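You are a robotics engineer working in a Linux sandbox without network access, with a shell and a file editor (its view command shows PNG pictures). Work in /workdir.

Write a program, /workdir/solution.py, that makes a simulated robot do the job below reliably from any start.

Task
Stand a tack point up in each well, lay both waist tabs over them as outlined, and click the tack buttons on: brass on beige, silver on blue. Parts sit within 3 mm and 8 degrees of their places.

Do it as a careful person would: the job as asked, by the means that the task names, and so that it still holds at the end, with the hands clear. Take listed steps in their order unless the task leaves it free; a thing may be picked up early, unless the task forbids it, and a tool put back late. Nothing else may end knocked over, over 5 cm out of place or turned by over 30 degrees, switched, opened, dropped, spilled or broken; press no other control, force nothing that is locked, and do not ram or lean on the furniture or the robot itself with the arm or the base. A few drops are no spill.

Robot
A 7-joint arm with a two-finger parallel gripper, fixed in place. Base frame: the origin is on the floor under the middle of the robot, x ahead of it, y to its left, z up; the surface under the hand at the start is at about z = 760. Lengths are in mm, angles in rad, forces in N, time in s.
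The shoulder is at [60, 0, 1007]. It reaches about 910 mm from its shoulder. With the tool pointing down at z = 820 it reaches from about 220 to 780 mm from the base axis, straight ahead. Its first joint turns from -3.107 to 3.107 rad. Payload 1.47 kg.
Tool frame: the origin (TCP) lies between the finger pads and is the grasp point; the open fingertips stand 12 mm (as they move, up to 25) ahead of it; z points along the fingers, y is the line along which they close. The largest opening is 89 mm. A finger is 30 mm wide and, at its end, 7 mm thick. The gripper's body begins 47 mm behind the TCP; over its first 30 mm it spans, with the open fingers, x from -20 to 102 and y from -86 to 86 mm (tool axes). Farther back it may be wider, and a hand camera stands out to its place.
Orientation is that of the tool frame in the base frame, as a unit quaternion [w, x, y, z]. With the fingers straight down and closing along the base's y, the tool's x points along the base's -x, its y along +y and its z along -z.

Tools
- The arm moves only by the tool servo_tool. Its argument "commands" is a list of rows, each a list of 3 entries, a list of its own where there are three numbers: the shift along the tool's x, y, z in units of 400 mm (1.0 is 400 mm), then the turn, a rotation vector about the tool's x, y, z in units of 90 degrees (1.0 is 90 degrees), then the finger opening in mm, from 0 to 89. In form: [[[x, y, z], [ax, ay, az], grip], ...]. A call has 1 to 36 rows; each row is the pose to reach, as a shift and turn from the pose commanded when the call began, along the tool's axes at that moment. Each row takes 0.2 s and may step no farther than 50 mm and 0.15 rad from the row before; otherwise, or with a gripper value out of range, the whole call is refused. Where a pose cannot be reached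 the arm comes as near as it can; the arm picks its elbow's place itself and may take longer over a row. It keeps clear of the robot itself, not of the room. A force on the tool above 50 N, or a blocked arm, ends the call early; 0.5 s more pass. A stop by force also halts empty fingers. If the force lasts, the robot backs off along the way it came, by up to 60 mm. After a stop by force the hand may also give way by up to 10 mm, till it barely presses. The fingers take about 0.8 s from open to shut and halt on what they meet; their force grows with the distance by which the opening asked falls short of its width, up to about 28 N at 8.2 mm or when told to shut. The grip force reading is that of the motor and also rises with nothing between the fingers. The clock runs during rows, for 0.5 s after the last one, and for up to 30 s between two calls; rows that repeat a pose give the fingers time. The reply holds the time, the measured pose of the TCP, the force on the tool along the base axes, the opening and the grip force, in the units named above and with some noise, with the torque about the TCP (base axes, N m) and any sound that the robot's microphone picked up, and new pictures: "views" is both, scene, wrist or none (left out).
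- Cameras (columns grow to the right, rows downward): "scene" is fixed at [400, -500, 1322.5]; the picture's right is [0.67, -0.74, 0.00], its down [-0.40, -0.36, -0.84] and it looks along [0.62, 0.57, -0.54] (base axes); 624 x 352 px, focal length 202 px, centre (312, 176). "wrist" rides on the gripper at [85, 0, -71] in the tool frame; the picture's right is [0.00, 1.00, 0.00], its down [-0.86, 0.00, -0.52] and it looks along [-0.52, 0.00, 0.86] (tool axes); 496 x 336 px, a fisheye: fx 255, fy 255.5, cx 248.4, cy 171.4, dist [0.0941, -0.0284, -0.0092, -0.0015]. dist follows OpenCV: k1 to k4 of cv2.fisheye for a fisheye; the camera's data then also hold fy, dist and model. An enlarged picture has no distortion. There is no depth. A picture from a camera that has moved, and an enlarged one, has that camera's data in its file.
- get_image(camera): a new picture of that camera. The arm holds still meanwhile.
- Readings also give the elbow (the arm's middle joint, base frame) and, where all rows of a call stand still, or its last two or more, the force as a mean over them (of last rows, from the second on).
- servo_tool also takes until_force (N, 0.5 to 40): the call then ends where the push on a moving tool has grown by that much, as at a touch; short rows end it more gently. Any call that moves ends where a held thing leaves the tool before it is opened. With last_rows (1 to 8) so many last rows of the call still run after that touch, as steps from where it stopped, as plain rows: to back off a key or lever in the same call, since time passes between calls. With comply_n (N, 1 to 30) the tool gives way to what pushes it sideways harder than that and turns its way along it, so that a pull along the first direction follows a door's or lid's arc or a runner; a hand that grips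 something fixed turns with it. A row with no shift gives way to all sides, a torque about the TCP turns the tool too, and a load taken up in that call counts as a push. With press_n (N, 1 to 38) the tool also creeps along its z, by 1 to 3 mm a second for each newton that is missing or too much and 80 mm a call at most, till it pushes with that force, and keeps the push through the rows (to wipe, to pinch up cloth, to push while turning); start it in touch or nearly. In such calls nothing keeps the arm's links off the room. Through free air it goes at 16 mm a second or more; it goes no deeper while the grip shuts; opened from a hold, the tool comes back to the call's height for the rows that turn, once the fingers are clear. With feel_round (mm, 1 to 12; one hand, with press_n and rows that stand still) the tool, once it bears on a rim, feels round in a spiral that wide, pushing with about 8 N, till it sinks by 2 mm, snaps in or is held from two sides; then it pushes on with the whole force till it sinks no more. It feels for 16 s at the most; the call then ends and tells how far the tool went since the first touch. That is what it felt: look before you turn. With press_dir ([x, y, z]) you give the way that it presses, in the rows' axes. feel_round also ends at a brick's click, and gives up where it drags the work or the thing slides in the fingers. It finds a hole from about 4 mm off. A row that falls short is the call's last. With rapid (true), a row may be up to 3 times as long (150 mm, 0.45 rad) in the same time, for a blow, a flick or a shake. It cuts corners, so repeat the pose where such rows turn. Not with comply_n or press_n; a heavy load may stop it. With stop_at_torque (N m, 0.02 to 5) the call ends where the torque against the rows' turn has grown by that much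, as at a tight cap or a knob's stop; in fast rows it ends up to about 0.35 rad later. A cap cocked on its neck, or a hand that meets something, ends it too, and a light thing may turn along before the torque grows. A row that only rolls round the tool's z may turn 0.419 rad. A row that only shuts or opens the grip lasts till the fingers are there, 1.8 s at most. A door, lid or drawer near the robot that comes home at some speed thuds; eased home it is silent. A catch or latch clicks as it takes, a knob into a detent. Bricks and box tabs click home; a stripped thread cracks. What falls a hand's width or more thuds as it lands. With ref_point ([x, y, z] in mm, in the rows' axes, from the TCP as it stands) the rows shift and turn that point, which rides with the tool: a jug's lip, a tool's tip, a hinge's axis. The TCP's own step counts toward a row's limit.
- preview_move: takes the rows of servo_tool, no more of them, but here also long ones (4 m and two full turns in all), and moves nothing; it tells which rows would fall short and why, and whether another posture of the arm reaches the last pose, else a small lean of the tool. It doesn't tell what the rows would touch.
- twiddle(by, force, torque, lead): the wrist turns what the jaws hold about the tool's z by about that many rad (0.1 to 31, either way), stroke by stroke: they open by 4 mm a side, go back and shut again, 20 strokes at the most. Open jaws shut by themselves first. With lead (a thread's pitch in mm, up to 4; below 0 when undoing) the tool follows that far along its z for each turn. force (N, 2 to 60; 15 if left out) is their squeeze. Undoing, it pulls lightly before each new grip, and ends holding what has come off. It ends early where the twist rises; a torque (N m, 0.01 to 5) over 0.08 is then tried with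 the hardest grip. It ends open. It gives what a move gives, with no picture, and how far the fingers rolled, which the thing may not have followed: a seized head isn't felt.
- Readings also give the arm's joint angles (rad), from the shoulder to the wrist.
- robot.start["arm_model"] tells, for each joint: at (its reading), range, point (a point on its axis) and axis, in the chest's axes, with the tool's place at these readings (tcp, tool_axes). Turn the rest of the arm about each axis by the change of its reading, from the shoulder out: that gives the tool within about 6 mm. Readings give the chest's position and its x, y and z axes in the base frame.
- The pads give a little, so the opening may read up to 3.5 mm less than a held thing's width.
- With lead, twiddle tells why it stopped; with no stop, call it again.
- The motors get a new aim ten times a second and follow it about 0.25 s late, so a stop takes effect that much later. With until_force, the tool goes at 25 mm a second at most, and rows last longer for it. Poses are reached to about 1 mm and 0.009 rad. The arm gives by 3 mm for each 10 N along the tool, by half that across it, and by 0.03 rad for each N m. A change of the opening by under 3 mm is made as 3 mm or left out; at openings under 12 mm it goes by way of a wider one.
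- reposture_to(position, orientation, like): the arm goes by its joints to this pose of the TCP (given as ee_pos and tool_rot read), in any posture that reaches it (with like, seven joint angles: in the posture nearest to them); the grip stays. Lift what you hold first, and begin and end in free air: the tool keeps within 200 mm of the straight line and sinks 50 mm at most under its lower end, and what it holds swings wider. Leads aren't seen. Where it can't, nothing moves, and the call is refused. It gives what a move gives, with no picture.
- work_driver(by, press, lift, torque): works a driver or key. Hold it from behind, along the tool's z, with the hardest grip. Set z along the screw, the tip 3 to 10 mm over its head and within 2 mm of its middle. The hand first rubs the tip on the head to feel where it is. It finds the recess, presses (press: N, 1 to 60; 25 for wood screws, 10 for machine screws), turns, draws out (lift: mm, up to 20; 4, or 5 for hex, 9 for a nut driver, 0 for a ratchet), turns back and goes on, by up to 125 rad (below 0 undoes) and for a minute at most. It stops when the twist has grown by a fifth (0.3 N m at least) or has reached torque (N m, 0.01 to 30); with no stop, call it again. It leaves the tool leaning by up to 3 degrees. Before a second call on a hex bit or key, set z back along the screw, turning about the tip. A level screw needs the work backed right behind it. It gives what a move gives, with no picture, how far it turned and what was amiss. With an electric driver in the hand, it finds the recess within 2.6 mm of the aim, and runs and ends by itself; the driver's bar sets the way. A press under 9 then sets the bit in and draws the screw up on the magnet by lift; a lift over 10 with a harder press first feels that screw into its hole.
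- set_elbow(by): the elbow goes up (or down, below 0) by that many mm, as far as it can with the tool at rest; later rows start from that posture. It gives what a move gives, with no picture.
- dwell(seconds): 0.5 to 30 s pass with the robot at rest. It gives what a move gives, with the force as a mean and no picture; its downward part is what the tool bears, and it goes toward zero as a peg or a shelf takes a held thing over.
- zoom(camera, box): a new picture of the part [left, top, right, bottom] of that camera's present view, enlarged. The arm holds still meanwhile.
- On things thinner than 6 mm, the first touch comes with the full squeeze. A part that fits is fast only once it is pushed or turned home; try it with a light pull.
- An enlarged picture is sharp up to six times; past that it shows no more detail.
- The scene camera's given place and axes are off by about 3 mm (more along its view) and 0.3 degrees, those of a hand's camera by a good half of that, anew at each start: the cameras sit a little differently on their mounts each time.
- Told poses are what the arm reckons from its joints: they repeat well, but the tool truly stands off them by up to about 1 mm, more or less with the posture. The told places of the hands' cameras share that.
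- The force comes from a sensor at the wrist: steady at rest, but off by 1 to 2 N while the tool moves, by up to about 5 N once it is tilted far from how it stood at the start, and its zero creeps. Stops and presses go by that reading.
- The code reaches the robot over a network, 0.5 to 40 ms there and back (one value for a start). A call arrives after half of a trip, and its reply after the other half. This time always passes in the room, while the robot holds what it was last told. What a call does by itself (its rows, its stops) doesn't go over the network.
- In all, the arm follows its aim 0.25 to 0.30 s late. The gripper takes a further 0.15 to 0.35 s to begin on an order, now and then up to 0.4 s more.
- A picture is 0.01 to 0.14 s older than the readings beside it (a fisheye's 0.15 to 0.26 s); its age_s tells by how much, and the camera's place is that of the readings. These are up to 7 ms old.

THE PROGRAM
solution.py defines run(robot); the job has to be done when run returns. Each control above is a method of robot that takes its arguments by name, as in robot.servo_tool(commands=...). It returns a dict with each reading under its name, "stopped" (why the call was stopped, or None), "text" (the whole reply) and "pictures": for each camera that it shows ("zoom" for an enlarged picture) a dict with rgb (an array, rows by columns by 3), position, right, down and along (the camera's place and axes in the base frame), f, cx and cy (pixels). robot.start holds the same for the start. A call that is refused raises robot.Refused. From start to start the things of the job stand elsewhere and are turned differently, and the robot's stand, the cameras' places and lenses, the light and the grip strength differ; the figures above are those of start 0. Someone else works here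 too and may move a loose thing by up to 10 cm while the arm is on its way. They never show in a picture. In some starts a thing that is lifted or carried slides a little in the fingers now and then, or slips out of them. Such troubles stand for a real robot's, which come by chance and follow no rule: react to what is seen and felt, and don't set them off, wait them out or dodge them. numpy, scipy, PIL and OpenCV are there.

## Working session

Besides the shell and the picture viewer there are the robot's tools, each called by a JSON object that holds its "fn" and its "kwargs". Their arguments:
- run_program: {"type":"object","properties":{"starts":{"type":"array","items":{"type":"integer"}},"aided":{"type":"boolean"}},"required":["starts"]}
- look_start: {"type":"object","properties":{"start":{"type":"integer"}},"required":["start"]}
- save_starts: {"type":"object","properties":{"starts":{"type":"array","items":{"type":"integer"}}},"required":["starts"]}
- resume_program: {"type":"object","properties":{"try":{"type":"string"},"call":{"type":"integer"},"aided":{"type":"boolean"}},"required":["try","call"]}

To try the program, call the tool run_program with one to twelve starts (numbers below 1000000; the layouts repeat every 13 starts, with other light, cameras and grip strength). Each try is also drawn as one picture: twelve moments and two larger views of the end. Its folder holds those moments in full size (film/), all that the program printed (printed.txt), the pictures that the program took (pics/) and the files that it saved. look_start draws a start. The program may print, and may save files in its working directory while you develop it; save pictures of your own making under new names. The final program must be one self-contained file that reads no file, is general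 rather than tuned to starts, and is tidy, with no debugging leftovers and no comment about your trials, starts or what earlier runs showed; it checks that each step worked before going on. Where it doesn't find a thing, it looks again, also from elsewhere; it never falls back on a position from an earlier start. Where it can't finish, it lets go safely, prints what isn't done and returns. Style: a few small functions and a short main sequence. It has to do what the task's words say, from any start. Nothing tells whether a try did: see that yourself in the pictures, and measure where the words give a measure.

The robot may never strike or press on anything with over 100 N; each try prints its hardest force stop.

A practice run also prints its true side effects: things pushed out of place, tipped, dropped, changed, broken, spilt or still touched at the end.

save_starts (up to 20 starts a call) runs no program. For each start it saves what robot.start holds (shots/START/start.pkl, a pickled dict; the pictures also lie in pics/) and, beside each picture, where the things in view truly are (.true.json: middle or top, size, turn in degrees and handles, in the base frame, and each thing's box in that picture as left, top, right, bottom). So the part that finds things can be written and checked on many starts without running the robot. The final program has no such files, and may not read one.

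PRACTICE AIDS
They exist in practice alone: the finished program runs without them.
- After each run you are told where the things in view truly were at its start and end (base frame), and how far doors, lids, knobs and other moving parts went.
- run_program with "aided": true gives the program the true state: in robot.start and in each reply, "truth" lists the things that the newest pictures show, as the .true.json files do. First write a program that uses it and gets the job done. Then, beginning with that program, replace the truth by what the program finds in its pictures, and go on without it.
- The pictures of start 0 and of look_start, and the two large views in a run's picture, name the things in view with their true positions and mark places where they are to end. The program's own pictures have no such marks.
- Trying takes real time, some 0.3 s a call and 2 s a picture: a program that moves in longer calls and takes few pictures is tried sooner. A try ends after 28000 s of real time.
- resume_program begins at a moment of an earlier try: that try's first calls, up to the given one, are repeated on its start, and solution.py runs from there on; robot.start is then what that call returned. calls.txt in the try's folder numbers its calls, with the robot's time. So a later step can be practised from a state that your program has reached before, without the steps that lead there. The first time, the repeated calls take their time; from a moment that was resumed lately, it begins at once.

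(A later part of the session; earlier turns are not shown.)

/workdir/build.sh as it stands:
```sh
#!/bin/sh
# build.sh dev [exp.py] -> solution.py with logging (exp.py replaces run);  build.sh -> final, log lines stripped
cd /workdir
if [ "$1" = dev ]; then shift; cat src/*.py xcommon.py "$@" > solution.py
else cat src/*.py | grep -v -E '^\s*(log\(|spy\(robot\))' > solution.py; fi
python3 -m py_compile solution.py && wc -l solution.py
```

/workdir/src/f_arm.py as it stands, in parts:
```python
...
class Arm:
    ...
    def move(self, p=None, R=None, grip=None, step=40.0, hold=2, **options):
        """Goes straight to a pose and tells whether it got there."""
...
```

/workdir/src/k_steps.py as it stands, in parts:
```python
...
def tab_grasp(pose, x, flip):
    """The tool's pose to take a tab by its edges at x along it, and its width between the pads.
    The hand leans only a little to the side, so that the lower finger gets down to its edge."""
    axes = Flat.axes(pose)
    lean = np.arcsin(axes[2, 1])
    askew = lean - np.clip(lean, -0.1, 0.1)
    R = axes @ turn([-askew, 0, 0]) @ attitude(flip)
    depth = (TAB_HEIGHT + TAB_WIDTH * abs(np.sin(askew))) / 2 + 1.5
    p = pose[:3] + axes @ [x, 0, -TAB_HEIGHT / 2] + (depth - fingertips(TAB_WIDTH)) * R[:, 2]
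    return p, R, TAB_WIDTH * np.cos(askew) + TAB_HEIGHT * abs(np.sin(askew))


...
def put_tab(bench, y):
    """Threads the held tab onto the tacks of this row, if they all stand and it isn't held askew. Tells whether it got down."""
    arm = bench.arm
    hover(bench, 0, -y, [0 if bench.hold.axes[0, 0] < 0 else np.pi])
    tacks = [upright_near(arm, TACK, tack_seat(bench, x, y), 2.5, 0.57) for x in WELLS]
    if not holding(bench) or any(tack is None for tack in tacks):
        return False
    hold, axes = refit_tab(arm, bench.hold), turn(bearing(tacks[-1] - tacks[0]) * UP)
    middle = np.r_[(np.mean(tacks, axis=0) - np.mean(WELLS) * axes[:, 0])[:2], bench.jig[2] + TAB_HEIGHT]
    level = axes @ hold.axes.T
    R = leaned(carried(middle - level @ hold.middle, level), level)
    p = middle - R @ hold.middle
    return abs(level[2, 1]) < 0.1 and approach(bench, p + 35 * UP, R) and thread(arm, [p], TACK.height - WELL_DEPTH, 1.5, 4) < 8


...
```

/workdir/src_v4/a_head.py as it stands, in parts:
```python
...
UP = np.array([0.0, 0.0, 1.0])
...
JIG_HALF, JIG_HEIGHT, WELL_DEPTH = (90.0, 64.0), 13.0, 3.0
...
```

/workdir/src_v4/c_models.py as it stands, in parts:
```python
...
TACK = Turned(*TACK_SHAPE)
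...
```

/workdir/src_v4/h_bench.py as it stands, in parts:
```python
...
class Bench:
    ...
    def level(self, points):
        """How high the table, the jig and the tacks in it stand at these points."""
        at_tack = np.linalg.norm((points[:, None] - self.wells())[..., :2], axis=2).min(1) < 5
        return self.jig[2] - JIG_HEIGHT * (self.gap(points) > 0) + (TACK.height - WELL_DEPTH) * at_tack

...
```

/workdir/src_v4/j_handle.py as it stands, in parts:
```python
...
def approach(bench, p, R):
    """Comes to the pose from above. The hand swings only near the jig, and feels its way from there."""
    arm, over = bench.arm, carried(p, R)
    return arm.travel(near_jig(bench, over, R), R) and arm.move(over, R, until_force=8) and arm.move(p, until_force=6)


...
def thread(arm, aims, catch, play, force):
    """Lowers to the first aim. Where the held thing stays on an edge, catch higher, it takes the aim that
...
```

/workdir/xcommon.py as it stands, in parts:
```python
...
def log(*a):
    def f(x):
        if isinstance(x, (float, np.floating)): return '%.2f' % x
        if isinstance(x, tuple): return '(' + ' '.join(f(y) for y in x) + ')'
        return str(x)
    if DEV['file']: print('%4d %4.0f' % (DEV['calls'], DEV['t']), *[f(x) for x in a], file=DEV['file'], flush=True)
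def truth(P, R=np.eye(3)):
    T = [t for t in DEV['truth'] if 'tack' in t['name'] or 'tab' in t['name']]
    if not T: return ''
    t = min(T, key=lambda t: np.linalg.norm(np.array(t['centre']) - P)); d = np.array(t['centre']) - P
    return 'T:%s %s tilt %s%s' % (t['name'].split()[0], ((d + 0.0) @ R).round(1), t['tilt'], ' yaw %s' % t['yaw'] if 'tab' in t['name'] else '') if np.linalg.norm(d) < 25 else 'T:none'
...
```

```bash
cd /workdir; cat src/f_arm.py src/g_jig.py src/h_bench.py
```

```text
# ---------------------------------------------------------------- the arm and its camera

SHOULDER = np.array([60.0, 0.0, 1007.0])
WRIST = 247.0         # how far the wrist's joint is behind the TCP
STRAIGHT_DOWN = 0.54  # the pitch at which the camera looks straight down


def attitude(yaw, pitch=0.0):
    """Tool axes with the camera looking toward yaw. At pitch 0 the fingers point straight down."""
    c, s = np.cos(yaw), np.sin(yaw)
    return np.array([[-c, -s, 0], [-s, c, 0], [0, 0, -1.0]]) @ turn([0, pitch, 0])


def swing_level(R):
    """The lowest level from or to which the hand travels in this attitude."""
    return FREE if R[2, 2] > -0.98 else CARRY


def roll(p, R):
    """About what the last joint reads at this pose."""
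    return wrap(bearing(p - SHOULDER) - bearing(R[:, 1]) - np.pi / 2)


def spare_reach(p, R):
    """How much farther the arm could stretch at this pose."""
    wrist = p - WRIST * R[:, 2] - SHOULDER
    along = wrist @ R[:, 2]
    return 640 - np.hypot(along, np.sqrt(wrist @ wrist - along ** 2) - 76)


def reachable(p, R, margin=0.0):
    return spare_reach(p, R) > margin and not any_within([SHOULDER], p - WRIST * R[:, 2], 170) and abs(roll(p, R)) < 2.75


def leaned(p, R):
    """The attitude R, with the fingers leaning outward by the few degrees that it may take to reach p."""
    leans = [turn(angle * unit(np.cross(p - SHOULDER, UP))) @ R for angle in np.linspace(0, 0.12, 13)]
    return next((lean for lean in leans if spare_reach(p, lean) > 0), leans[-1])


def fingertips(opening):
    """How far the fingertips stand ahead of the TCP."""
    return np.sqrt(55 ** 2 - (opening / 2 - 9) ** 2) - 30


class Arm:
    def __init__(self, robot):
        self.robot, self.grip, self.clicks, self.pops = robot, 89.0, 0, 0
        self.note(robot.start)
        pic = robot.start["pictures"]["wrist"]
        self.lens = {key: pic[key] for key in ("f", "fy", "cx", "cy", "dist")}
        self.camera_axes = self.R.T @ np.c_[pic["right"], pic["down"], pic["along"]]
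        self.mount = self.told_mount = np.r_[(pic["position"] - self.p) @ self.R @ self.camera_axes, 0, 0, 0]

    def note(self, reply, aim=None):
        """Takes in a reply; aim is the pose that was commanded, kept as long as the tool is really there."""
        self.reply = reply
        heard = " ".join(line for line in reply["text"].splitlines() if line.startswith("heard"))
        self.clicks += "snap" in heard or "click" in heard
        self.pops += "pop" in heard
        self.p = np.array(reply["ee_pos"], float)
        self.R = Rotation.from_quat(np.roll(reply["tool_rot"], -1)).as_matrix()
        self.arrived = aim is not None and not reply["stopped"] and np.linalg.norm(aim[0] - self.p) < 3 and np.abs(aim[1] - self.R).max() < 0.025
        self.aim = aim if self.arrived else (self.p, self.R)
        return self.arrived

    def move(self, p=None, R=None, grip=None, step=40.0, hold=2, **options):
        """Goes straight to a pose and tells whether it got there."""
        here, axes = self.aim
        p, R = here if p is None else p, axes if R is None else R
        self.grip = self.grip if grip is None else float(grip)
        shift, swing = (p - here) @ axes, Rotation.from_matrix(axes.T @ R).as_rotvec()
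        count = int(np.clip(np.ceil(max(np.linalg.norm(shift) / step, np.linalg.norm(swing) / 0.12)), 1, 36 - hold))
        shares = np.minimum(np.arange(1, count + hold + 1) / count, 1)
        rows = [[list(s * shift / 400), list(s * swing / (np.pi / 2)), self.grip] for s in shares]
        return self.note(self.robot.servo_tool(commands=rows, **options), (p, R))

    def rise(self, level, step=40.0):
        """Goes straight up to the level, if it is lower."""
        if self.p[2] < level - 1:
            self.move(np.r_[self.aim[0][:2], level], step=step)

    def travel(self, p, R):
        """Goes through free air to a pose, ending with the elbow up. Where there is no such way,
        it tries from higher up, and then in any posture."""
        usual = dict(like=[bearing(p - WRIST * R[:, 2] - SHOULDER), 0.4, 0.0, 1.7, 0.0, 1.2, roll(p, R)])
        quaternion = np.roll(Rotation.from_matrix(R).as_quat(), 1)
        for level, posture in ((max(swing_level(R), swing_level(self.R)), usual), (FREE + 100, usual), (FREE, {})):
            self.rise(level)
            try:
                stopped = self.robot.reposture_to(position=list(p), orientation=list(quaternion), **posture)["stopped"]
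            except self.robot.Refused:
                continue
            return self.note(self.robot.dwell(seconds=1.0), None if stopped else (p, R))
        return False

    def face(self, point, distance, pitch=STRAIGHT_DOWN, swing=0.0, tip=0.0):
        """Aims the camera at the point from that distance. It looks toward the base, or is swung from there
        about the vertical, or tipped to one side; the pitch gives way where the arm wouldn't reach."""
        inward = bearing(SHOULDER - point)
        self.rise(CARRY + 70)
        for change in sorted(np.arange(-0.5, 0.85, 0.1), key=abs):
            R = turn(tip * heading(inward)) @ attitude(inward + swing, pitch + change)
            p, sight = point - R @ self.camera_axes @ (self.mount[:3] + distance * UP), R @ self.camera_axes[:, 2]
            p = p + sight * max(swing_level(R) - p[2], 0) / sight[2]
            if pitch + change > -0.01 and reachable(p, R) and self.travel(p, R):
                return True
        return False

    def look(self, points, margin):
        """An enlarged picture of one or more points and a margin round them."""
        camera = mounted(dict(self.lens, tcp=self.p, told=self.R @ self.camera_axes), self.mount)
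        points = np.atleast_2d(points)
        uv = project(camera, points)
        u, v = (uv.min(0) + uv.max(0)) / 2
        size = max(np.ptp(uv, axis=0).max() / 2 + margin * camera["f"] / np.linalg.norm(points.mean(0) - camera["position"]), 42)
        u, v = np.clip(u, size, 496 - size), np.clip(v, min(size, 168), max(336 - size, 168))
        box = np.clip([u - size, v - size, u + size, v + size], 0, [496, 336, 496, 336])
        return self.picture(self.robot.zoom(camera="wrist", box=[int(b) for b in box]), "zoom")

    def glance(self):
        """The camera's whole view."""
        return self.picture(self.robot.get_image(camera="wrist"), "wrist")

    def picture(self, reply, name):
        pic = reply["pictures"][name]
        told = np.c_[pic["right"], pic["down"], pic["along"]]
        self.seen = mounted(dict(pic, tcp=pic["position"] - told @ self.told_mount[:3], told=told), self.mount)
        return self.seen


def mounted(pic, mount):
    """The picture's camera data for a camera that sits on the hand as mount says (place, turn)."""
    A = pic["told"] @ turn(mount[3:])
    return dict(pic, position=pic["tcp"] + A @ mount[:3], right=A[:, 0], down=A[:, 1], along=A[:, 2])

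# ---------------------------------------------------------------- the jig

class Unfinished(Exception):
    """The job can't be carried on."""


def match_flat(model, pic, centre, yaws, span, step):
    """The best match (score, pose) of a level model."""
    return search(model, [pic], centre, [(yaw, 0, 0) for yaw in yaws], span, step)[0]


def spot_jig(arm):
    """Looks round from high up for the jig's outlines."""
    arm.rise(HIGH)
    start = bearing(arm.p)
    for swing in (0.3, 0.0, -0.3, 0.6, -0.6, 0.9, -0.9, 1.3, -1.3):
        point = 540 * heading(start + swing) + (TABLE + JIG_HEIGHT) * UP
        if arm.face(point, 480):
            score, pose = match_flat(JIG, arm.glance(), point, np.arange(0, 2 * np.pi, 0.05), 300, 1.6)
            if score > 0.78:
                return pose
    raise Unfinished("the jig was not found")


def fit_jig(pic, pose):
    """The jig's pose near the given one, in an uncalibrated picture."""
    _, pose = match_flat(JIG, pic, pose[:3], pose[3] + np.linspace(-0.05, 0.05, 9), 10, 0.6)
    return refine(JIG, pose, [pic], (2, 1.5, 1, 0.6, 0.6))


def calibrate(arm):
    """Finds the jig, and the camera's true place on the hand from views of it and a touch."""
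    for _ in range(3):
        pose = spot_jig(arm)
        pics = [arm.look(JIG.at(pose), 20) for swing, pitch, distance in ((0, 0.5, 330), (2.1, 0, 220), (0, 0, 200), (-2.1, 0, 220))
                if arm.face(pose[:3], distance, pitch, swing)]
        fits = [fit_jig(pic, pose) for pic in pics]
        if len(fits) < 3 or min(quality for quality, _ in fits) < 0.5:
            continue
        edges = [nearest_edges(JIG, fit, pic, 0.6) for (_, fit), pic in zip(fits, pics)]

        def errors(x, top=None):
            seen = [misfit(JIG, np.r_[x[6:], 0, 0], mounted(pic, x[:6]), e) for pic, e in zip(pics, edges)]
            return np.concatenate(seen + [(x[:6] - arm.told_mount) / np.repeat([4, 0.01], 3), [0 if top is None else 10 * (x[8] - top)]])

        result = least_squares(errors, np.r_[arm.mount, fits[0][1][:4]], x_scale="jac")
        top = touch(arm, result.x[6:9]) if result.fun.std() < 0.3 else None
        if top is not None:
            result = least_squares(errors, result.x, x_scale="jac", args=(top,))
            log('cal', result.x[:3] - arm.told_mount[:3], np.degrees(result.x[3:6]), result.x[6:], result.fun.std(), top)
            arm.mount = result.x[:6]
            return np.r_[result.x[6:], 0, 0]
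    raise Unfinished("the views of the jig do not agree")


def touch(arm, point):
    """The level at which the shut fingers feel a surface near the point, or None."""
    p = point + fingertips(0) * UP
    arm.move(grip=0)
    arm.travel(p + 50 * UP, attitude(bearing(SHOULDER - p)))
    arm.move(p + 6 * UP, until_force=3)
    level = None if arm.move(p - 5 * UP, step=0.7, until_force=2) else arm.p[2] - fingertips(0)
    arm.move(p + 50 * UP, grip=89)
    return level if level is not None and abs(level - point[2]) < 3 else None

# ---------------------------------------------------------------- finding things on the table

class Bench:
    """What is known of the work place."""

    def __init__(self, arm):
        self.arm, self.jig = arm, None
        self.sightings, self.surveys = [], 0  # where loose parts may lie
        self.refuted, self.misses = [], []    # places that held no part; places and attitudes of failed grasps
        self.hold = None                      # on the thing in the fingers
        self.between_pads = 0.0               # the tool's y at which the camera sees a held tack
        self.clicked = {}                     # for each well whose button is on, how many pops had been heard by then

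    def at(self, x, y, z=0.0):
        """A point given in the jig's axes."""
        return self.jig[:3] + turn(self.jig[3] * UP) @ [x, y, z]

    def distance(self, points):
        """How far points are from the jig's middle, seen from above."""
        return np.linalg.norm((points - self.jig[:3])[..., :2], axis=-1)

    def gap(self, points):
        """How far points are outside the jig's body, seen from above."""
        local = (points - self.jig[:3]) @ turn(self.jig[3] * UP)
        return np.linalg.norm(np.maximum(np.abs(local[..., :2]) - JIG_HALF, 0), axis=-1)

    def wells(self):
        return [self.at(x, y) for x, y in product(WELLS, ROWS.values())]

    def level(self, points):
        """How high the table, the jig and the tacks in it stand at these points."""
        at_tack = np.linalg.norm((points[:, None] - self.wells())[..., :2], axis=2).min(1) < 5
        return self.jig[2] - JIG_HEIGHT * (self.gap(points) > 0) + (TACK.height - WELL_DEPTH) * at_tack

    def missed_at(self, place):
        """The attitudes of the grasps that failed there."""
        return [R for spot, R in self.misses if any_within([spot], place, 10)]


def jig_stayed(bench):
    """Tells whether the present view clearly shows the jig in its place. A sharp fit renews that place."""
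    known = bench.jig
    pic = bench.arm.look(JIG.at(known), 12)
    score, pose = match_flat(JIG, pic, known[:3], known[3] + np.linspace(-0.04, 0.04, 7), 9, 0.6)
    quality, pose = refine(JIG, pose, [pic], (1, 0.6, 0.6), free=[0, 1, 3])
    log("jig", round(score, 2), round(quality, 2), pose[:2] - known[:2], np.degrees(pose[3] - known[3]).round(2))
    log("jigpic", keep(known))
    stayed = score > 0.5 and any_within([known[:3]], pose[:3], 4) and abs(pose[3] - known[3]) < 0.04
    bench.jig = pose if stayed and quality > 0.62 else known
    return stayed


def jig_moved(bench):
    """Finds the jig anew from above and tells whether it has been moved."""
    arm, known = bench.arm, bench.jig
    arm.face(known[:3], 400, pitch=0.3)
    score, pose = match_flat(JIG, arm.look(known[:3], 220), known[:3], known[3] + np.arange(-1, 1, 0.04), 130, 1.3)
    log("jig anew", score, pose)
    pose = np.r_[(pose if score > 0.55 else spot_jig(arm))[:4], 0, 0]
    pic = arm.look(JIG.at(pose), 20)
    _, pose = match_flat(JIG, pic, np.r_[pose[:2], known[2]], pose[3] + np.linspace(-0.05, 0.05, 9), 10, 0.6)
    _, bench.jig = refine(JIG, pose, [pic], (1, 0.6, 0.6), free=[0, 1, 3])
    return np.linalg.norm(JIG.at(bench.jig) - JIG.at(known), axis=1).max() > 2


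def survey(bench):
    """Scans the table round the jig for parts, each time from a little elsewhere."""
    arm, change = bench.arm, bench.surveys % 3
    axes = turn(bearing(bench.jig[:3] - SHOULDER) * UP)
    middle, size = np.r_[bench.jig[:2], TABLE + 7] + 25 * change * heading(2.4 * bench.surveys), 62 + 12 * change
    corners = np.array(list(product((-size, size), (-size, size), [0]))) @ axes.T
    bench.sightings, bench.surveys = [], bench.surveys + 1
    arm.move(grip=89)
    arm.face(middle, 480)
    for i, j in ((-1, 0), (-1, -1), (1, -1), (1, 0), (1, 1), (-1, 1)):
        centre = middle + axes @ [120 * i, 240 * j, 0]
        if arm.face(centre, 480, pitch=0.4):
            for tile in centre + corners:
                bench.sightings += sightings(arm.look(tile + corners, 18), tile, size + 4, axes)
    log("survey", len(bench.sightings))


def views(bench, point, half):
    """Pictures of the point from up to three sides, the last from above. The hand keeps to the jig's side."""
    arm = bench.arm
    side = np.copysign(1, np.cross(point - SHOULDER, point - bench.jig[:3])[2])
    slant = 0.5 if np.linalg.norm((point - SHOULDER)[:2]) > 580 else -0.5
    arm.move(grip=89)
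    return [arm.look(point, half) for pitch, tip in ((slant, 0), (0, -0.55 * side), (0, 0))
            if arm.face(point, 290 if bench.distance(point) < 130 else 350, STRAIGHT_DOWN + pitch, tip=tip)]


def settled(bench, part):
    """The part on the exact level of the table or the button board, if it lies about there."""
    levels = bench.jig[2] - JIG_HEIGHT + np.array([0, BOARD_HEIGHT])
    change = min(levels - foot_of(part.kind.model, part.pose), key=abs)
    return part._replace(pose=part.pose + [0, 0, change, 0, 0]) if abs(change) <= 3 and bench.gap(part.pose[:3]) > 0 else part


def examine(bench, point):
    """The part that lies at the point or else near it, or None. What is set at other wells doesn't count."""
    pics = views(bench, point, 45)
    part = identify(pics, point) if len(pics) > 1 else None
    for x, y in product(WELLS, ROWS.values()):
        if part and not any_within([point], bench.at(x, y), 0.01):
            radius = 12 if (x, y) in bench.clicked else 4 * (tilt_of(part.pose) < 0.3)
            part = None if any_within([part.pose[:3]], bench.at(x, y), radius) else part
    return part and settled(bench, part)


def find_part(bench, kind):
    """Examines the most promising places till one holds a part of this kind; surveys again where they don't."""
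    for attempt in range(5):
        if attempt or not bench.sightings:
            survey(bench)
        if attempt == 3:
            bench.refuted = []
        for _ in range(4 + 4 * attempt):
            barred = bench.refuted + (bench.wells() if attempt < 2 else [])
            hopes = [s for s in bench.sightings if s[1] is kind and not any_within(barred, s[2], 9)]
            if not hopes:
                break
            _, _, place = max(hopes, key=lambda s: s[0] - 0.04 * len(bench.missed_at(s[2])))
            log("try", kind.name, max(s[0] for s in hopes), place[:2])
            part = examine(bench, place)
            bench.sightings = [s for s in bench.sightings if not any_within([place], s[2], 10)]
            if part is None:
                bench.refuted.append(place)
            elif part.kind is kind:
                return part
            else:
                bench.sightings.append((1.0, part.kind, part.pose[:3]))
    raise Unfinished(f"no loose {kind.name} was found")


def tab_shows(pic, name, point):
    """Whether the picture has this tab's colour round the point."""
    return np.linalg.norm(colour_at(pic, point, 10) - TAB_COLOURS[name]) < 0.3


def find_tab(bench, name):
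    """The pose of the tab of this colour."""
    arm = bench.arm
    arm.move(grip=89)
    for shift in (0, 150, -150, 60, -60):
        centre = bench.jig[:3] + shift * heading(bearing(bench.jig[:3]) + np.pi / 2)
        if arm.face(centre, 480, pitch=0.4):
            pic = arm.glance()
            found = peaks(TAB, pic, centre, [(yaw, 0, 0) for yaw in np.arange(0, 2 * np.pi, 0.05)], 330, 1.4, 0.45)
            found = [f for f in found if tab_shows(pic, name, f[1][:3])]
            log("tabs", name, *[(f[0], f[1][:2], colour_at(pic, f[1][:3], 10)) for f in found])
            for _, guess in sorted(found, key=lambda f: -f[0])[:3]:
                pose = examine_tab(bench, guess)
                if pose is not None:
                    return pose
    raise Unfinished(f"the {name} tab was not found")


def examine_tab(bench, guess):
    """The exact pose of a tab that lies about as guessed, level or leaning, or None."""
    pics = views(bench, guess[:3], 100)
    if len(pics) < 2:
        return None
    attitudes = [(guess[3] + yaw, *(turn(guess[3] * UP) @ [across, along, 0])[:2])
                 for yaw, across, along in product(np.linspace(-0.05, 0.05, 5), np.linspace(-0.55, 0.55, 9), np.linspace(-0.25, 0.25, 9))]
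    found = search(TAB, pics, np.r_[guess[:2], TABLE + 20], attitudes, 12, 1.0, np.linspace(-17, 17, 18))
    score, pose = best_of(TAB, pics, [refine(TAB, pose, pics, (1.5, 1, 0.6, 0.6))[1] for _, pose in found[:4]])
    log("tab", round(score, 2), pose[:3], np.degrees(pose[3:]), truth(pose[:3]))
    return pose if score > 0.62 else None
```

```bash
cd /workdir; cat src/i_plan.py src/j_handle.py; cat xcommon.py summ.sh show.sh check.py
```

```text
# ---------------------------------------------------------------- choosing how to take a part

Grip = namedtuple("Grip", "height width depth")  # above the part's middle; between the pads; inside the fingertips
CAP, PIN, HEAD = Grip(1.75, 18.9, 3.6), Grip(3.0, 4.0, 4.9), Grip(-6.4, 14.0, 3.5)
Grasp = namedtuple("Grasp", "p R width release left final")  # the pitch to set it down with; its tilt then; no regrasp follows
PITCHES = (-0.21, 1.19)  # beyond these the hand's body would come down on the table
TIPS = fingertips(18)
PENCIL_RADIUS, PENCIL_ENDS = 3.9, 17.0  # its ends go that far beyond its paint


def pencil_axis(paint):
    """The middle, direction and half length of a pencil that has its red paint at these points, or None."""
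    if len(paint) < 100:
        return None
    along = np.linalg.svd(paint - paint.mean(0), full_matrices=False)[2][0]
    spread = (paint - paint.mean(0)) @ along
    return paint.mean(0) + (spread.min() + spread.max()) / 2 * along, along, np.ptp(spread) / 2 + PENCIL_ENDS


class Clutter:
    """What the hand should keep off, in a view from above: things with strong edges, and above all
    the pencil, which rolls at the lightest touch."""

    def __init__(self, pic, centre, half):
        tone, valid = plan(pic, centre, half, 1.0)
        slopes = [ndimage.gaussian_filter(tone, (1.3, 1.3, 0), order=order) for order in ((0, 1, 0), (1, 0, 0))]
        self.edges = np.where(valid, np.clip(np.linalg.norm(slopes, axis=(0, 3)) / 0.08 - 0.7, 0, 1), 1)
        x, y = np.meshgrid(*[np.arange(-half, half + 1.0)] * 2)
        self.points = centre + np.dstack([x, y, 0 * x])
        blobs, _ = ndimage.label(valid & (tone[..., 1] - tone[..., 2] > 1.4))
        self.pencil = pencil_axis(self.points[blobs == 1 + np.bincount(blobs.ravel(), minlength=2)[1:].argmax()])

    def at(self, points):
        return ndimage.map_coordinates(self.edges, (points - self.points[0, 0]).T[1::-1], order=0)

    def from_pencil(self, points):
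        """How near these points come to the pencil on their way down."""
        if self.pencil is None:
            return np.inf
        middle, along, half = self.pencil
        off = points - middle - np.clip((points - middle) @ along, -half, half)[:, None] * along
        off[:, 2] = np.maximum(points[:, 2] - TABLE - PENCIL_RADIUS, 0)
        return np.linalg.norm(off, axis=1).min() - PENCIL_RADIUS


def opening_for(width):
    return max(width + 12, 18)


@lru_cache
def hand_points(width):
    """Points on the fingers, open for a thing of that width, and on the rest of the hand, in the tool's axes."""
    across = np.outer((-1, 1), opening_for(width) / 2 + np.array([-4, -1, 2, 5, 8, 11])).ravel()
    fingers = product(np.linspace(-17, 17, 11), across, TIPS - np.array([0, 8, 20]))
    knuckles = product((-15, 0, 15), (-55, -45, -35, 35, 45, 55), (-5, -25))
    body = product((-20, 40, 102), (-86, -43, 0, 43, 86), (-47, -77))
    wrist = product((-50, 50), (-40, -20, 0, 20, 40), (-100, -130, -160, -200, -250))
    return np.array([*fingers, *knuckles, *body, *wrist])


def crowding(bench, clutter, points, place):
    """How badly the hand's points, at work on the place, come near things there or lean out toward the furniture."""
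    height = np.maximum(points[:, 2] - TABLE - 6, 0)
    near_things = clutter.at(points) @ (np.exp(-height / 10) + 0.15 * (height < 55)) / 35
    outward = bench.distance(points).max() - max(260, bench.distance(place) + 45)
    return near_things + (max(outward, 0) / 25) ** 2 + 1.5 * max(1.5 - clutter.from_pencil(points), 0)


def sag(R, opening):
    """How far the fingers' lowest corner is below the TCP."""
    return np.abs(R[2, :2]) @ [15, opening / 2 + 7] - TIPS * R[2, 2]


def attitudes_round(axis):
    """Attitudes of the hand that have this axis between the pads, each with the pitch that makes it upright."""
    level = unit(np.cross(axis, UP) + [0, 1e-6, 0])
    for spin, upright_at in product(np.arange(36) * np.pi / 18, np.arange(-36, 36) * np.pi / 36):
        y = turn(spin * axis) @ level
        R = np.c_[np.cross(axis, y), y, -axis] @ turn([0, upright_at, 0])
        if abs(y[2]) < 0.45 and PITCHES[0] <= np.arctan2(R[2, 0], -R[2, 2]) <= PITCHES[1]:
            yield R, upright_at


def grasps(part):
    """The ways to take a part across its axis, as (effort, grasp). The effort grows with the regrasps still needed."""
    model, middle, tilt = part.kind.model, part.pose[:3], tilt_of(part.pose)
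    upright = tilt < 0.13
    axis = UP if upright else axis_of(part.pose)
    grip = CAP if model is BUTTON else PIN if tilt < 1.2 else HEAD
    opening, centre = opening_for(grip.width), middle + grip.height * axis
    for (R, upright_at), x in product(attitudes_round(axis), (-11, 0, 11)):
        p = centre - R @ [x, 0, TIPS - grip.depth]
        p = p + max(foot_of(model, part.pose) + 0.8 - p[2] + sag(R, opening), 0) * UP
        on_pad = (centre - p) @ R
        if abs(on_pad[0]) > 13.5 or on_pad[2] > TIPS - 1.5 or (grip is PIN and upright_at and x * upright_at >= 0):
            continue
        release = np.clip(upright_at, *PITCHES)
        left, pitched = abs(upright_at - release), attitude(0, release)
        fall = sag(pitched, opening) + pitched[2] @ ((middle - p) @ R) - model.rise(left)
        final = upright and upright_at == 0
        regrasps = (not final) + (left > (0.6 if model is BUTTON else 0.95)) + (left > 1.8)
        lean = np.arccos(min(-R[2, 2], 1))
        off_pad = 0.4 * (x < 11) if grip is PIN else 0.015 * abs(x)
        yield (1.5 * regrasps + 1.2 * left + 0.5 * lean + 0.2 * abs(release) + 2 * abs(R[2, 1]) + 0.15 * max(fall, 0) + off_pad,
               Grasp(p, R, grip.width, release, left, final))


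def pinches(part):
    """Grasps along a leaning part's axis, by its top. They only serve to take it out of a tight place."""
    model, tilt = part.kind.model, tilt_of(part.pose)
    points, level = model(part.pose, SHOULDER, False)[0], foot_of(model, part.pose) + 9.5
    top = points[points[:, 2] > level]
    for yaw, x in product((np.pi / 2, -np.pi / 2) if np.sin(tilt) > 0.4 else (), (-11, 0, 11)):
        R = attitude(bearing(axis_of(part.pose)) + yaw)
        centre = R @ ((top @ R).min(0) + (top @ R).max(0)) / 2
        yield Grasp(np.r_[(centre - x * R[:, 0])[:2], level + TIPS], R, BUTTON.height if model is BUTTON else 3.3, 0.0, tilt, False)


def choose_grasp(bench, part):
    """The best grasp that is unlike those that failed there. The camera has to be over the part."""
    place, tried = part.pose[:3], bench.missed_at(part.pose[:3])
    clutter = Clutter(bench.arm.look(place, 110), place, 110)
    clutter.edges[np.linalg.norm(clutter.points - place, axis=2) < part.kind.model.radius + 3.5] = 0
    clutter.edges[(bench.gap(clutter.points) == 0) & (bench.gap(place) > 0)] = 3
    options = list(grasps(part))
    options += [(min(effort for effort, _ in options) + 2, pinch) for pinch in pinches(part)]
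    options = [(effort, grasp) for effort, grasp in options if reachable(grasp.p, grasp.R, 4)]
    if not options:
        raise Unfinished(f"a {part.kind.name} is out of reach")

    def cost(option):
        effort, (p, R, width, *_) = option
        repeats = sum(np.exp(-2 * np.sum((R - other) ** 2)) + (R[:, 1] @ other[:, 1]) ** 16 for other in tried)
        effort += 2.5 * (R[2, 2] > -0.6 and bench.distance(place) > 170)
        return effort + crowding(bench, clutter, p + hand_points(width) @ R.T, place) + 0.8 * repeats + 0.05 * abs(roll(p, R))

    grasp = min(options, key=cost)[1]
    log("grasp", cost(min(options, key=cost)), min(options, key=cost)[0], "w", grasp.width, "pitch", np.degrees(np.arctan2(grasp.R[2, 0], -grasp.R[2, 2])), "rel", np.degrees(grasp.release), "left", np.degrees(grasp.left), "roll", roll(grasp.p, grasp.R), (place - grasp.p) @ grasp.R)
    return grasp


def free_spot(bench):
    """A bare place on the table beside the jig, and the clutter round it."""
    centre = np.r_[bench.jig[:2], TABLE]
    bench.arm.face(centre, 450)
    clutter = Clutter(bench.arm.look(centre, 220), centre, 200)
    room = ndimage.distance_transform_edt(clutter.edges < 0.6)
    gap = bench.gap(clutter.points)
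    remote = np.abs(np.linalg.norm((clutter.points - SHOULDER)[..., :2], axis=2) - 520)
    merit = np.minimum(np.minimum(room, gap), 45) - 0.05 * remote - 100 * (gap > room + 12)
    log("spot", clutter.points[np.unravel_index(merit.argmax(), merit.shape)], room[np.unravel_index(merit.argmax(), merit.shape)])
    return clutter.points[np.unravel_index(merit.argmax(), merit.shape)], clutter

# ---------------------------------------------------------------- handling

Hold = namedtuple("Hold", "width middle axes origin")  # of the held thing, in the tool's axes; the tool's pose as it took it


def carried(p, R):
    """The place over p at which the fingers clear all that lies on the table."""
    return np.r_[p[:2], CARRY + sag(R, 20)]


def near_jig(bench, p, R):
    """The first place on the way from p to the jig's near side that is clear of the furniture and in easy reach."""
    way = np.linspace(p, bench.jig[:3] + 90 * heading(bearing(SHOULDER - bench.jig[:3])), 50)
    way[:, 2] = max(p[2], swing_level(R))
    return next((q for q in way if bench.distance(q) < 150 and reachable(q, R, 10)), way[-1])


def approach(bench, p, R):
    """Comes to the pose from above. The hand swings only near the jig, and feels its way from there."""
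    arm, over = bench.arm, carried(p, R)
    return arm.travel(near_jig(bench, over, R), R) and arm.move(over, R, until_force=8) and arm.move(p, until_force=6)


def withdraw(bench):
    """Goes up, and back toward the jig."""
    arm = bench.arm
    arm.rise(carried(*arm.aim)[2], step=15)
    arm.move(near_jig(bench, *arm.aim))


def lower(arm, p, force, beyond=3.0):
    """Goes slowly down to p, and on beyond it, till something is touched. Tells how far above p the tool stays."""
    arm.move(p - beyond * UP, step=1.0, until_force=force)
    log("  lower", arm.p - p, (arm.reply["stopped"] or "")[:60])
    return arm.p[2] - p[2]


def thread(arm, aims, catch, play, force):
    """Lowers to the first aim. Where the held thing stays on an edge, catch higher, it takes the aim that
    fits the level of that touch, and tries by play to each side. Tells how far above the aim the tool stays."""
    p = aims[0]
    for side in ((0, 0), (0, 0), (1, 0), (-1, 0), (0, 1), (0, -1), (0, 0)):
        above = p + play * arm.aim[1][:, :2] @ side + (catch + 6) * UP
        arm.rise(above[2], step=5)
        if not arm.move(above, until_force=6) or lower(arm, np.r_[above[:2], p[2]], force) < 0.65 * catch:
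            break
        p = min(aims, key=lambda aim: abs(aim[2] + catch - arm.p[2]))
    return arm.p[2] - p[2]


def holding(bench):
    """Whether the fingers are as far apart as the thing that they took is wide."""
    return bench.hold is not None and -2.5 < bench.arm.reply["opening"] - bench.hold.width < 2


def seize(bench, p, R, width, middle, axes, squeeze):
    """Goes down round a thing with this middle and these axes, and shuts the fingers unless something is in the way."""
    arm = bench.arm
    if arm.move(p + 12 * unit(UP - R[2, 1] * R[:, 1]), R, until_force=6) and lower(arm, p, 3, 0) < 2.6:
        if not arm.arrived:
            arm.move(arm.p + 0.7 * UP)
        bench.hold = Hold(width, (middle - arm.p) @ arm.R, arm.R.T @ axes, (arm.p, arm.R))
        arm.move(grip=squeeze)
        log("shut", arm.reply["opening"], arm.reply["force"])
        if not holding(bench):
            arm.move(grip=opening_for(width))


def let_go(bench):
    bench.arm.move(grip=opening_for(bench.hold.width) + 2, hold=4)
    bench.hold = None
    withdraw(bench)


def put_back(bench):
    """Lays the held thing where it came from."""
    arm, (p, R) = bench.arm, bench.hold.origin
    log("put back", p)
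    withdraw(bench)
    if holding(bench):
        approach(bench, p + 15 * UP, R)
        lower(arm, np.r_[arm.p[:2], p[2]], 3)
    let_go(bench)


def refind(arm, model, pose, span):
    """A part's match and pose in a close picture, given its level and lean."""
    pics = [arm.look(pose[:3], 16 + span)]
    guesses = [search(model, pics, pose[:3], [pose[3:]], reach, 0.3)[0][1] for reach in (1.5, span)]
    return best_of(model, pics, [refine(model, guess, pics, (0.7, 0.4, 0.4), free=[0, 1])[1] for guess in guesses])


def pick(bench, part, grasp):
    """Takes a part up, after a last close look at it. Tells whether it is in the fingers."""
    arm, bench.hold = bench.arm, None
    arm.move(grip=opening_for(grasp.width))
    if approach(bench, grasp.p + 28 * unit(UP - grasp.R[2, 1] * grasp.R[:, 1]), grasp.R):
        score, pose = refind(arm, part.kind.model, part.pose, 6)
        log("near", score, pose[:3] - part.pose[:3], truth(pose[:3]))
        if score > 0.4:
            seize(bench, grasp.p + pose[:3] - part.pose[:3], grasp.R, grasp.width, pose[:3], turn([pose[3], pose[4], 0]), 0)
    withdraw(bench)
    log("picked", holding(bench), arm.reply["opening"])
    return holding(bench)


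def set_down(bench, part, grasp, spot, clutter):
    """Puts the held part on the spot, as near to upright as the hand can pitch."""
    hand, middle = hand_points(grasp.width), spot + part.kind.model.rise(grasp.left) * UP
    poses = [(middle - R @ bench.hold.middle, R) for R in (attitude(yaw, grasp.release) for yaw in np.arange(36) * np.pi / 18)]
    poses.sort(key=lambda f: crowding(bench, clutter, f[0] + hand @ f[1].T, spot) + 0.2 * np.abs(f[1] - grasp.R).sum())
    for p, R in islice((pose for pose in poses if reachable(*pose)), 0, 18, 3):
        if approach(bench, p + 15 * UP, R) and lower(bench.arm, p, 2.5) < 8 or not holding(bench):
            log("set down", bench.arm.p - p, "roll", roll(p, R), bench.arm.reply["opening"], truth(middle))
            return let_go(bench)
        withdraw(bench)
    put_back(bench)


def fetch(bench, kind, part=None):
    """Ends with a part of this kind upright in the fingers. One that lies tilted or far off is first stood up nearby."""
    for _ in range(20):
        part = part if part and part.kind is kind else find_part(bench, kind)
        place, grasp = part.pose[:3], choose_grasp(bench, part)
        spot, clutter = (None, None) if grasp.final else free_spot(bench)
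        if pick(bench, part, grasp):
            if grasp.final:
                return
            set_down(bench, part, grasp, spot, clutter)
            part = examine(bench, spot + 7 * UP)
        else:
            bench.misses.append((place, grasp.R))
            part = examine(bench, place)
            if part and len(bench.missed_at(place)) % 3 == 0:
                bench.sightings.append((0.6, part.kind, part.pose[:3]))
                part = None
    raise Unfinished(f"a {kind.name} could not be taken up")

import pickle, time
np.set_printoptions(suppress=True, precision=2, linewidth=250)
DEV = dict(truth=[], calls=0, t=0, file=None, t0=time.time())
def spy(robot):
    DEV['file'] = open('log.txt', 'w'); DEV['model'] = robot.start.get('arm_model') or MODEL; DEV['q'] = robot.start.get('joint angles')
    for name in ('servo_tool', 'reposture_to', 'zoom', 'get_image', 'dwell'):
        def wrapf(f, name):
            def g(**kw):
                try:
                    r = f(**kw)
                except robot.Refused as e:
                    log('  REFUSED', name, str(e)[9:40], np.array(DEV['q'] or []), DEV['arm'].p.round(), np.round(kw.get('position', [])), np.array(kw.get('orientation', [])).round(3).tolist(), np.round(kw.get('like', [0])[-1], 2)); raise
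                DEV['calls'] += 1
                if r.get('joint angles'):
                    if name == 'reposture_to' and 'like' not in kw: log('  ANYPOSTURE', np.array(r['joint angles']))
                    if name == 'reposture_to' and DEV['q']: path_check(DEV['q'], r['joint angles'])
                    DEV['q'] = r['joint angles']
                if r.get('truth'): DEV['truth'] = r['truth']
                DEV['t'] = r.get('t', DEV['t'])
                if r.get('stopped') and not (kw.get('until_force', 99) < 6.5 and len(kw['commands']) > 8): log('  stopped', name, str(r['stopped'])[:110], r.get('force'))
                for l in r['text'].splitlines():
                    if l.startswith('heard'): log('  ', l)
                return r
            return g
        setattr(robot, name, wrapf(getattr(robot, name), name))
def log(*a):
    def f(x):
        if isinstance(x, (float, np.floating)): return '%.2f' % x
        if isinstance(x, tuple): return '(' + ' '.join(f(y) for y in x) + ')'
        return str(x)
    if DEV['file']: print('%4d %4.0f' % (DEV['calls'], DEV['t']), *[f(x) for x in a], file=DEV['file'], flush=True)
def truth(P, R=np.eye(3)):
    T = [t for t in DEV['truth'] if 'tack' in t['name'] or 'tab' in t['name']]
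    if not T: return ''
    t = min(T, key=lambda t: np.linalg.norm(np.array(t['centre']) - P)); d = np.array(t['centre']) - P
    return 'T:%s %s tilt %s%s' % (t['name'].split()[0], ((d + 0.0) @ R).round(1), t['tilt'], ' yaw %s' % t['yaw'] if 'tab' in t['name'] else '') if np.linalg.norm(d) < 25 else 'T:none'
def keep(*data):
    import os
    DEV['kept'] = n = DEV.get('kept', 0) + 1
    pic = dict(DEV['arm'].seen); pic['rgb'] = cv2.imencode('.jpg', pic['rgb'], [cv2.IMWRITE_JPEG_QUALITY, 95, cv2.IMWRITE_JPEG_SAMPLING_FACTOR, cv2.IMWRITE_JPEG_SAMPLING_FACTOR_444])[1]
    with open('kept.pkl', 'ab') as f: pickle.dump(dict(n=n, call=DEV['calls'], pic=pic, data=data, p=DEV['arm'].p, R=DEV['arm'].R, truth=DEV['truth']), f)
    return '#%d' % n
def fk_points(q, pts):
    M = DEV['model']; T = np.eye(4)
    for a, c, ax, v in zip(M['at'], M['point'], M['axis'], q):
        Rj = turn(unit(np.array(ax, float)) * (v - a)); J = np.eye(4); J[:3, :3] = Rj; J[:3, 3] = c - Rj @ c; T = T @ J
    P = np.array(M['tcp']) + pts @ np.array(M['tool_axes'])
    return P @ T[:3, :3].T + T[:3, 3] + [0, 0, 1007]
def path_check(q0, q1):
    pts = np.vstack([hand_points(8)[::3], [[0, 0, 25], [120, 0, -71]]])
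    z = [fk_points(np.array(q0) * (1 - s) + np.array(q1) * s, pts)[:, 2].min() for s in np.linspace(0, 1, 15)]
    if min(z) < 815: log('  LOWPATH', round(min(z)), round(z[0]), round(z[-1]), np.array(q0), np.array(q1))
MODEL = {'at': [0.58154, -0.10786, -0.01693, 2.06996, -0.00262, 1.17984, -2.5775], 'point': [[60.0, 0.0, 0.0], [60.0, 0.0, 0.0], [33.6, -17.3, 291.3], [77.7, 10.6, 296.9], [370.1, 195.9, 238.0], [370.1, 195.9, 238.0], [434.3, 236.6, 141.0]], 'axis': [[0.0, 0.0, 1.0], [-0.5493, 0.8356, 0.0], [-0.09, -0.0591, 0.9942], [-0.5351, 0.8448, 0.0018], [0.7806, 0.4953, -0.3813], [-0.536, 0.8442, -0.0006], [0.0002, -0.0006, -1.0]], 'tcp': [434.3, 236.5, -8.8], 'tool_axes': [[-1.0, -0.0016, -0.0002], [-0.0016, 1.0, -0.0006], [0.0002, -0.0006, -1.0]]}
#!/bin/sh
# summ.sh run : unusual events only
for d in runs/$1*; do echo "== $d  $(tail -1 $d/log.txt)"; grep -E "INJECTED|REFUSED|ANYPOSTURE|LOWPATH|heard: (pop|thud|crack)|put back|anew|picked False|left the tool|set down|survey" $d/log.txt | sed 's/  */ /g; s/\[ /[/g' | awk '{k=$3; if(k=="heard:")k=$4; if(k=="stopped")k="slip"; s[k]=s[k]" "$1} END{for(k in s) print "  ",k":",s[k]}'; done
#!/bin/sh
# show.sh run from to
awk -v a=$2 -v b=$3 '$1>=a && $1<=b' runs/$1/log.txt | grep -v "jigpic\|tab guess\|  lag\|colours" | sed 's/stopped in row [0-9]*: the force on the tool changed.*/TOUCH/; s/; the commanded pose is now the measured one//; s/  */ /g; s/\[ /[/g' | cut -c1-150
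# check.py "<end truth line>" ... : distance of tabs and buttons from their places on the jig
import re,sys,numpy as np
for line in sys.stdin:
    T=[(n.strip(),np.array(c.split(','),float),float(a)) for n,c,a in re.findall(r'([a-z ]+) middle \[([^\]]+)\], turned (-?[\d.]+)',line)]
    if not T: continue
    _,J,a=next(t for t in T if 'jig' in t[0]); c,s=np.cos(np.radians(a)),np.sin(np.radians(a)); out=[]
    for n,p,b in T:
        l=(p-J)[:2]@[[c,-s],[s,c]]
        if 'waist' in n: out.append('%s %.1f %.1f'%(n[:4],l[0]-1.5,l[1]-(34 if 'blue' in n else -34)))
        if 'tack button' in n: out.append('%.1f'%min(np.hypot(l[0]-x,l[1]-(34 if 'silver' in n else -34)) for x in (-52,-12,42)))
    print(' | '.join(out))
```

```bash
cd /workdir; cp -r src src_v5; cat exp21.py; grep -h -E "tab near|shut|tab in hand|lower" runs/040_start99/log.txt | grep -A6 "tab near" | head -40
```

```text
def state(robot):
    r=robot.get_image(camera='wrist')
    T=[t for t in r.get('truth',[]) if ('beige' in t['name'] or 'copper' in t['name']) and abs(t['centre'][1]-440)<35]
    bad=any(t['tilt']>8 or t['centre'][2]>779 for t in T)
    return bad,' '.join('%s/%d'%(np.array(t['centre'],int).tolist(),t['tilt']) for t in T)
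def run(robot):
    robot.start['pictures']=None
    rng=np.random.default_rng(SEED)
    Z=[0,0,0]
    def go(d,g,n=2,**k): return robot.servo_tool(commands=[[list(np.array(d)/400),Z,g]]*n,**k)
    off=np.array(FIRST,float); r=go(off,27.5)
    for i in range(N):
        f=r['force']; r=go(Z,50,1); bad,s=state(robot)
        if bad: print(i,off,f,s)
        if bad: break
        go(-off-[0,0,0],50); go(Z,27.5,2)
        off=np.r_[rng.uniform(-A,A,2),-UPBY]; r=go(off,27.5)
    print('cycles',i+1,s)
SEED,FIRST,N,A,UPBY=3,(0,-0.7,-0.3),250,0.5,1.0
 337  506 tab near 0.97 -3.50 36.00 [218.35 638.87 776.12] [51.44  0.54  0.71] 
 339  512   lower [ 0.   -0.25  0.22] 
 340  514 shut 36.00 [-0.7, 0.4, 0.2]
 348  521 tab in hand 0.65 [ 3.73 -0.09 18.97] [ 5.28  0.98 19.17] [-1.09  0.02  0.48] 
 354  533   lower [0.61 0.77 1.77] stopped in row 20: the force on the tool changed by as much 
 383  578 tab near 0.97 -3.50 36.00 [162.26 683.44 775.99] [51.44  0.25  0.23] 
 385  584   lower [-0.16 -0.13 -0.44] 
 386  585 shut 36.00 [-0.3, 0.3, 0.3]
 394  593 tab in hand 0.50 [ 3.68  0.07 18.32] [ 2.88  0.39 22.99] [-3.31 -2.71 -0.42] 
 400  606   lower [-0.23  0.26 -0.44] 
 431  645   lower [-0.11 -0.17  0.51] 
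 432  647 shut 18.80 [-0.6, 0.6, 0.1]
```

View /workdir/start0/pics/000_wrist.png

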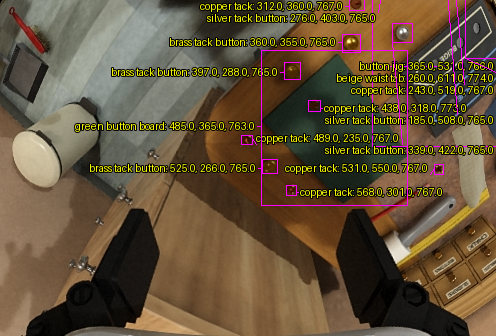

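```bash
cd /workdir; python3 - <<'E'
s=open('src/k_steps.py').read()
s=s.replace("abs(np.sin(askew))) / 2 + 1.5","abs(np.sin(askew))) / 2 + 1.0")
old="""    return abs(level[2, 1]) < 0.1 and approach(bench, p + 35 * UP, R) and thread(arm, [p], TACK.height - WELL_DEPTH, 1.5, 4) < 8
"""
new="""    down = abs(level[2, 1]) < 0.1 and approach(bench, p + 35 * UP, R) and thread(arm, [p], TACK.height - WELL_DEPTH, 1.5, 4) < 8
    if down:
        arm.move(arm.p - UP)  # with the fingertips on the jig, the tab has least far to fall
        log("rest", arm.p - p, arm.reply["force"], arm.reply["opening"], truth(middle - 2 * UP))
    return down
"""
assert old in s
s=s.replace(old,new)
open('src/k_steps.py','w').write(s)
E
./build.sh dev
```

```text
1376 solution.py
```

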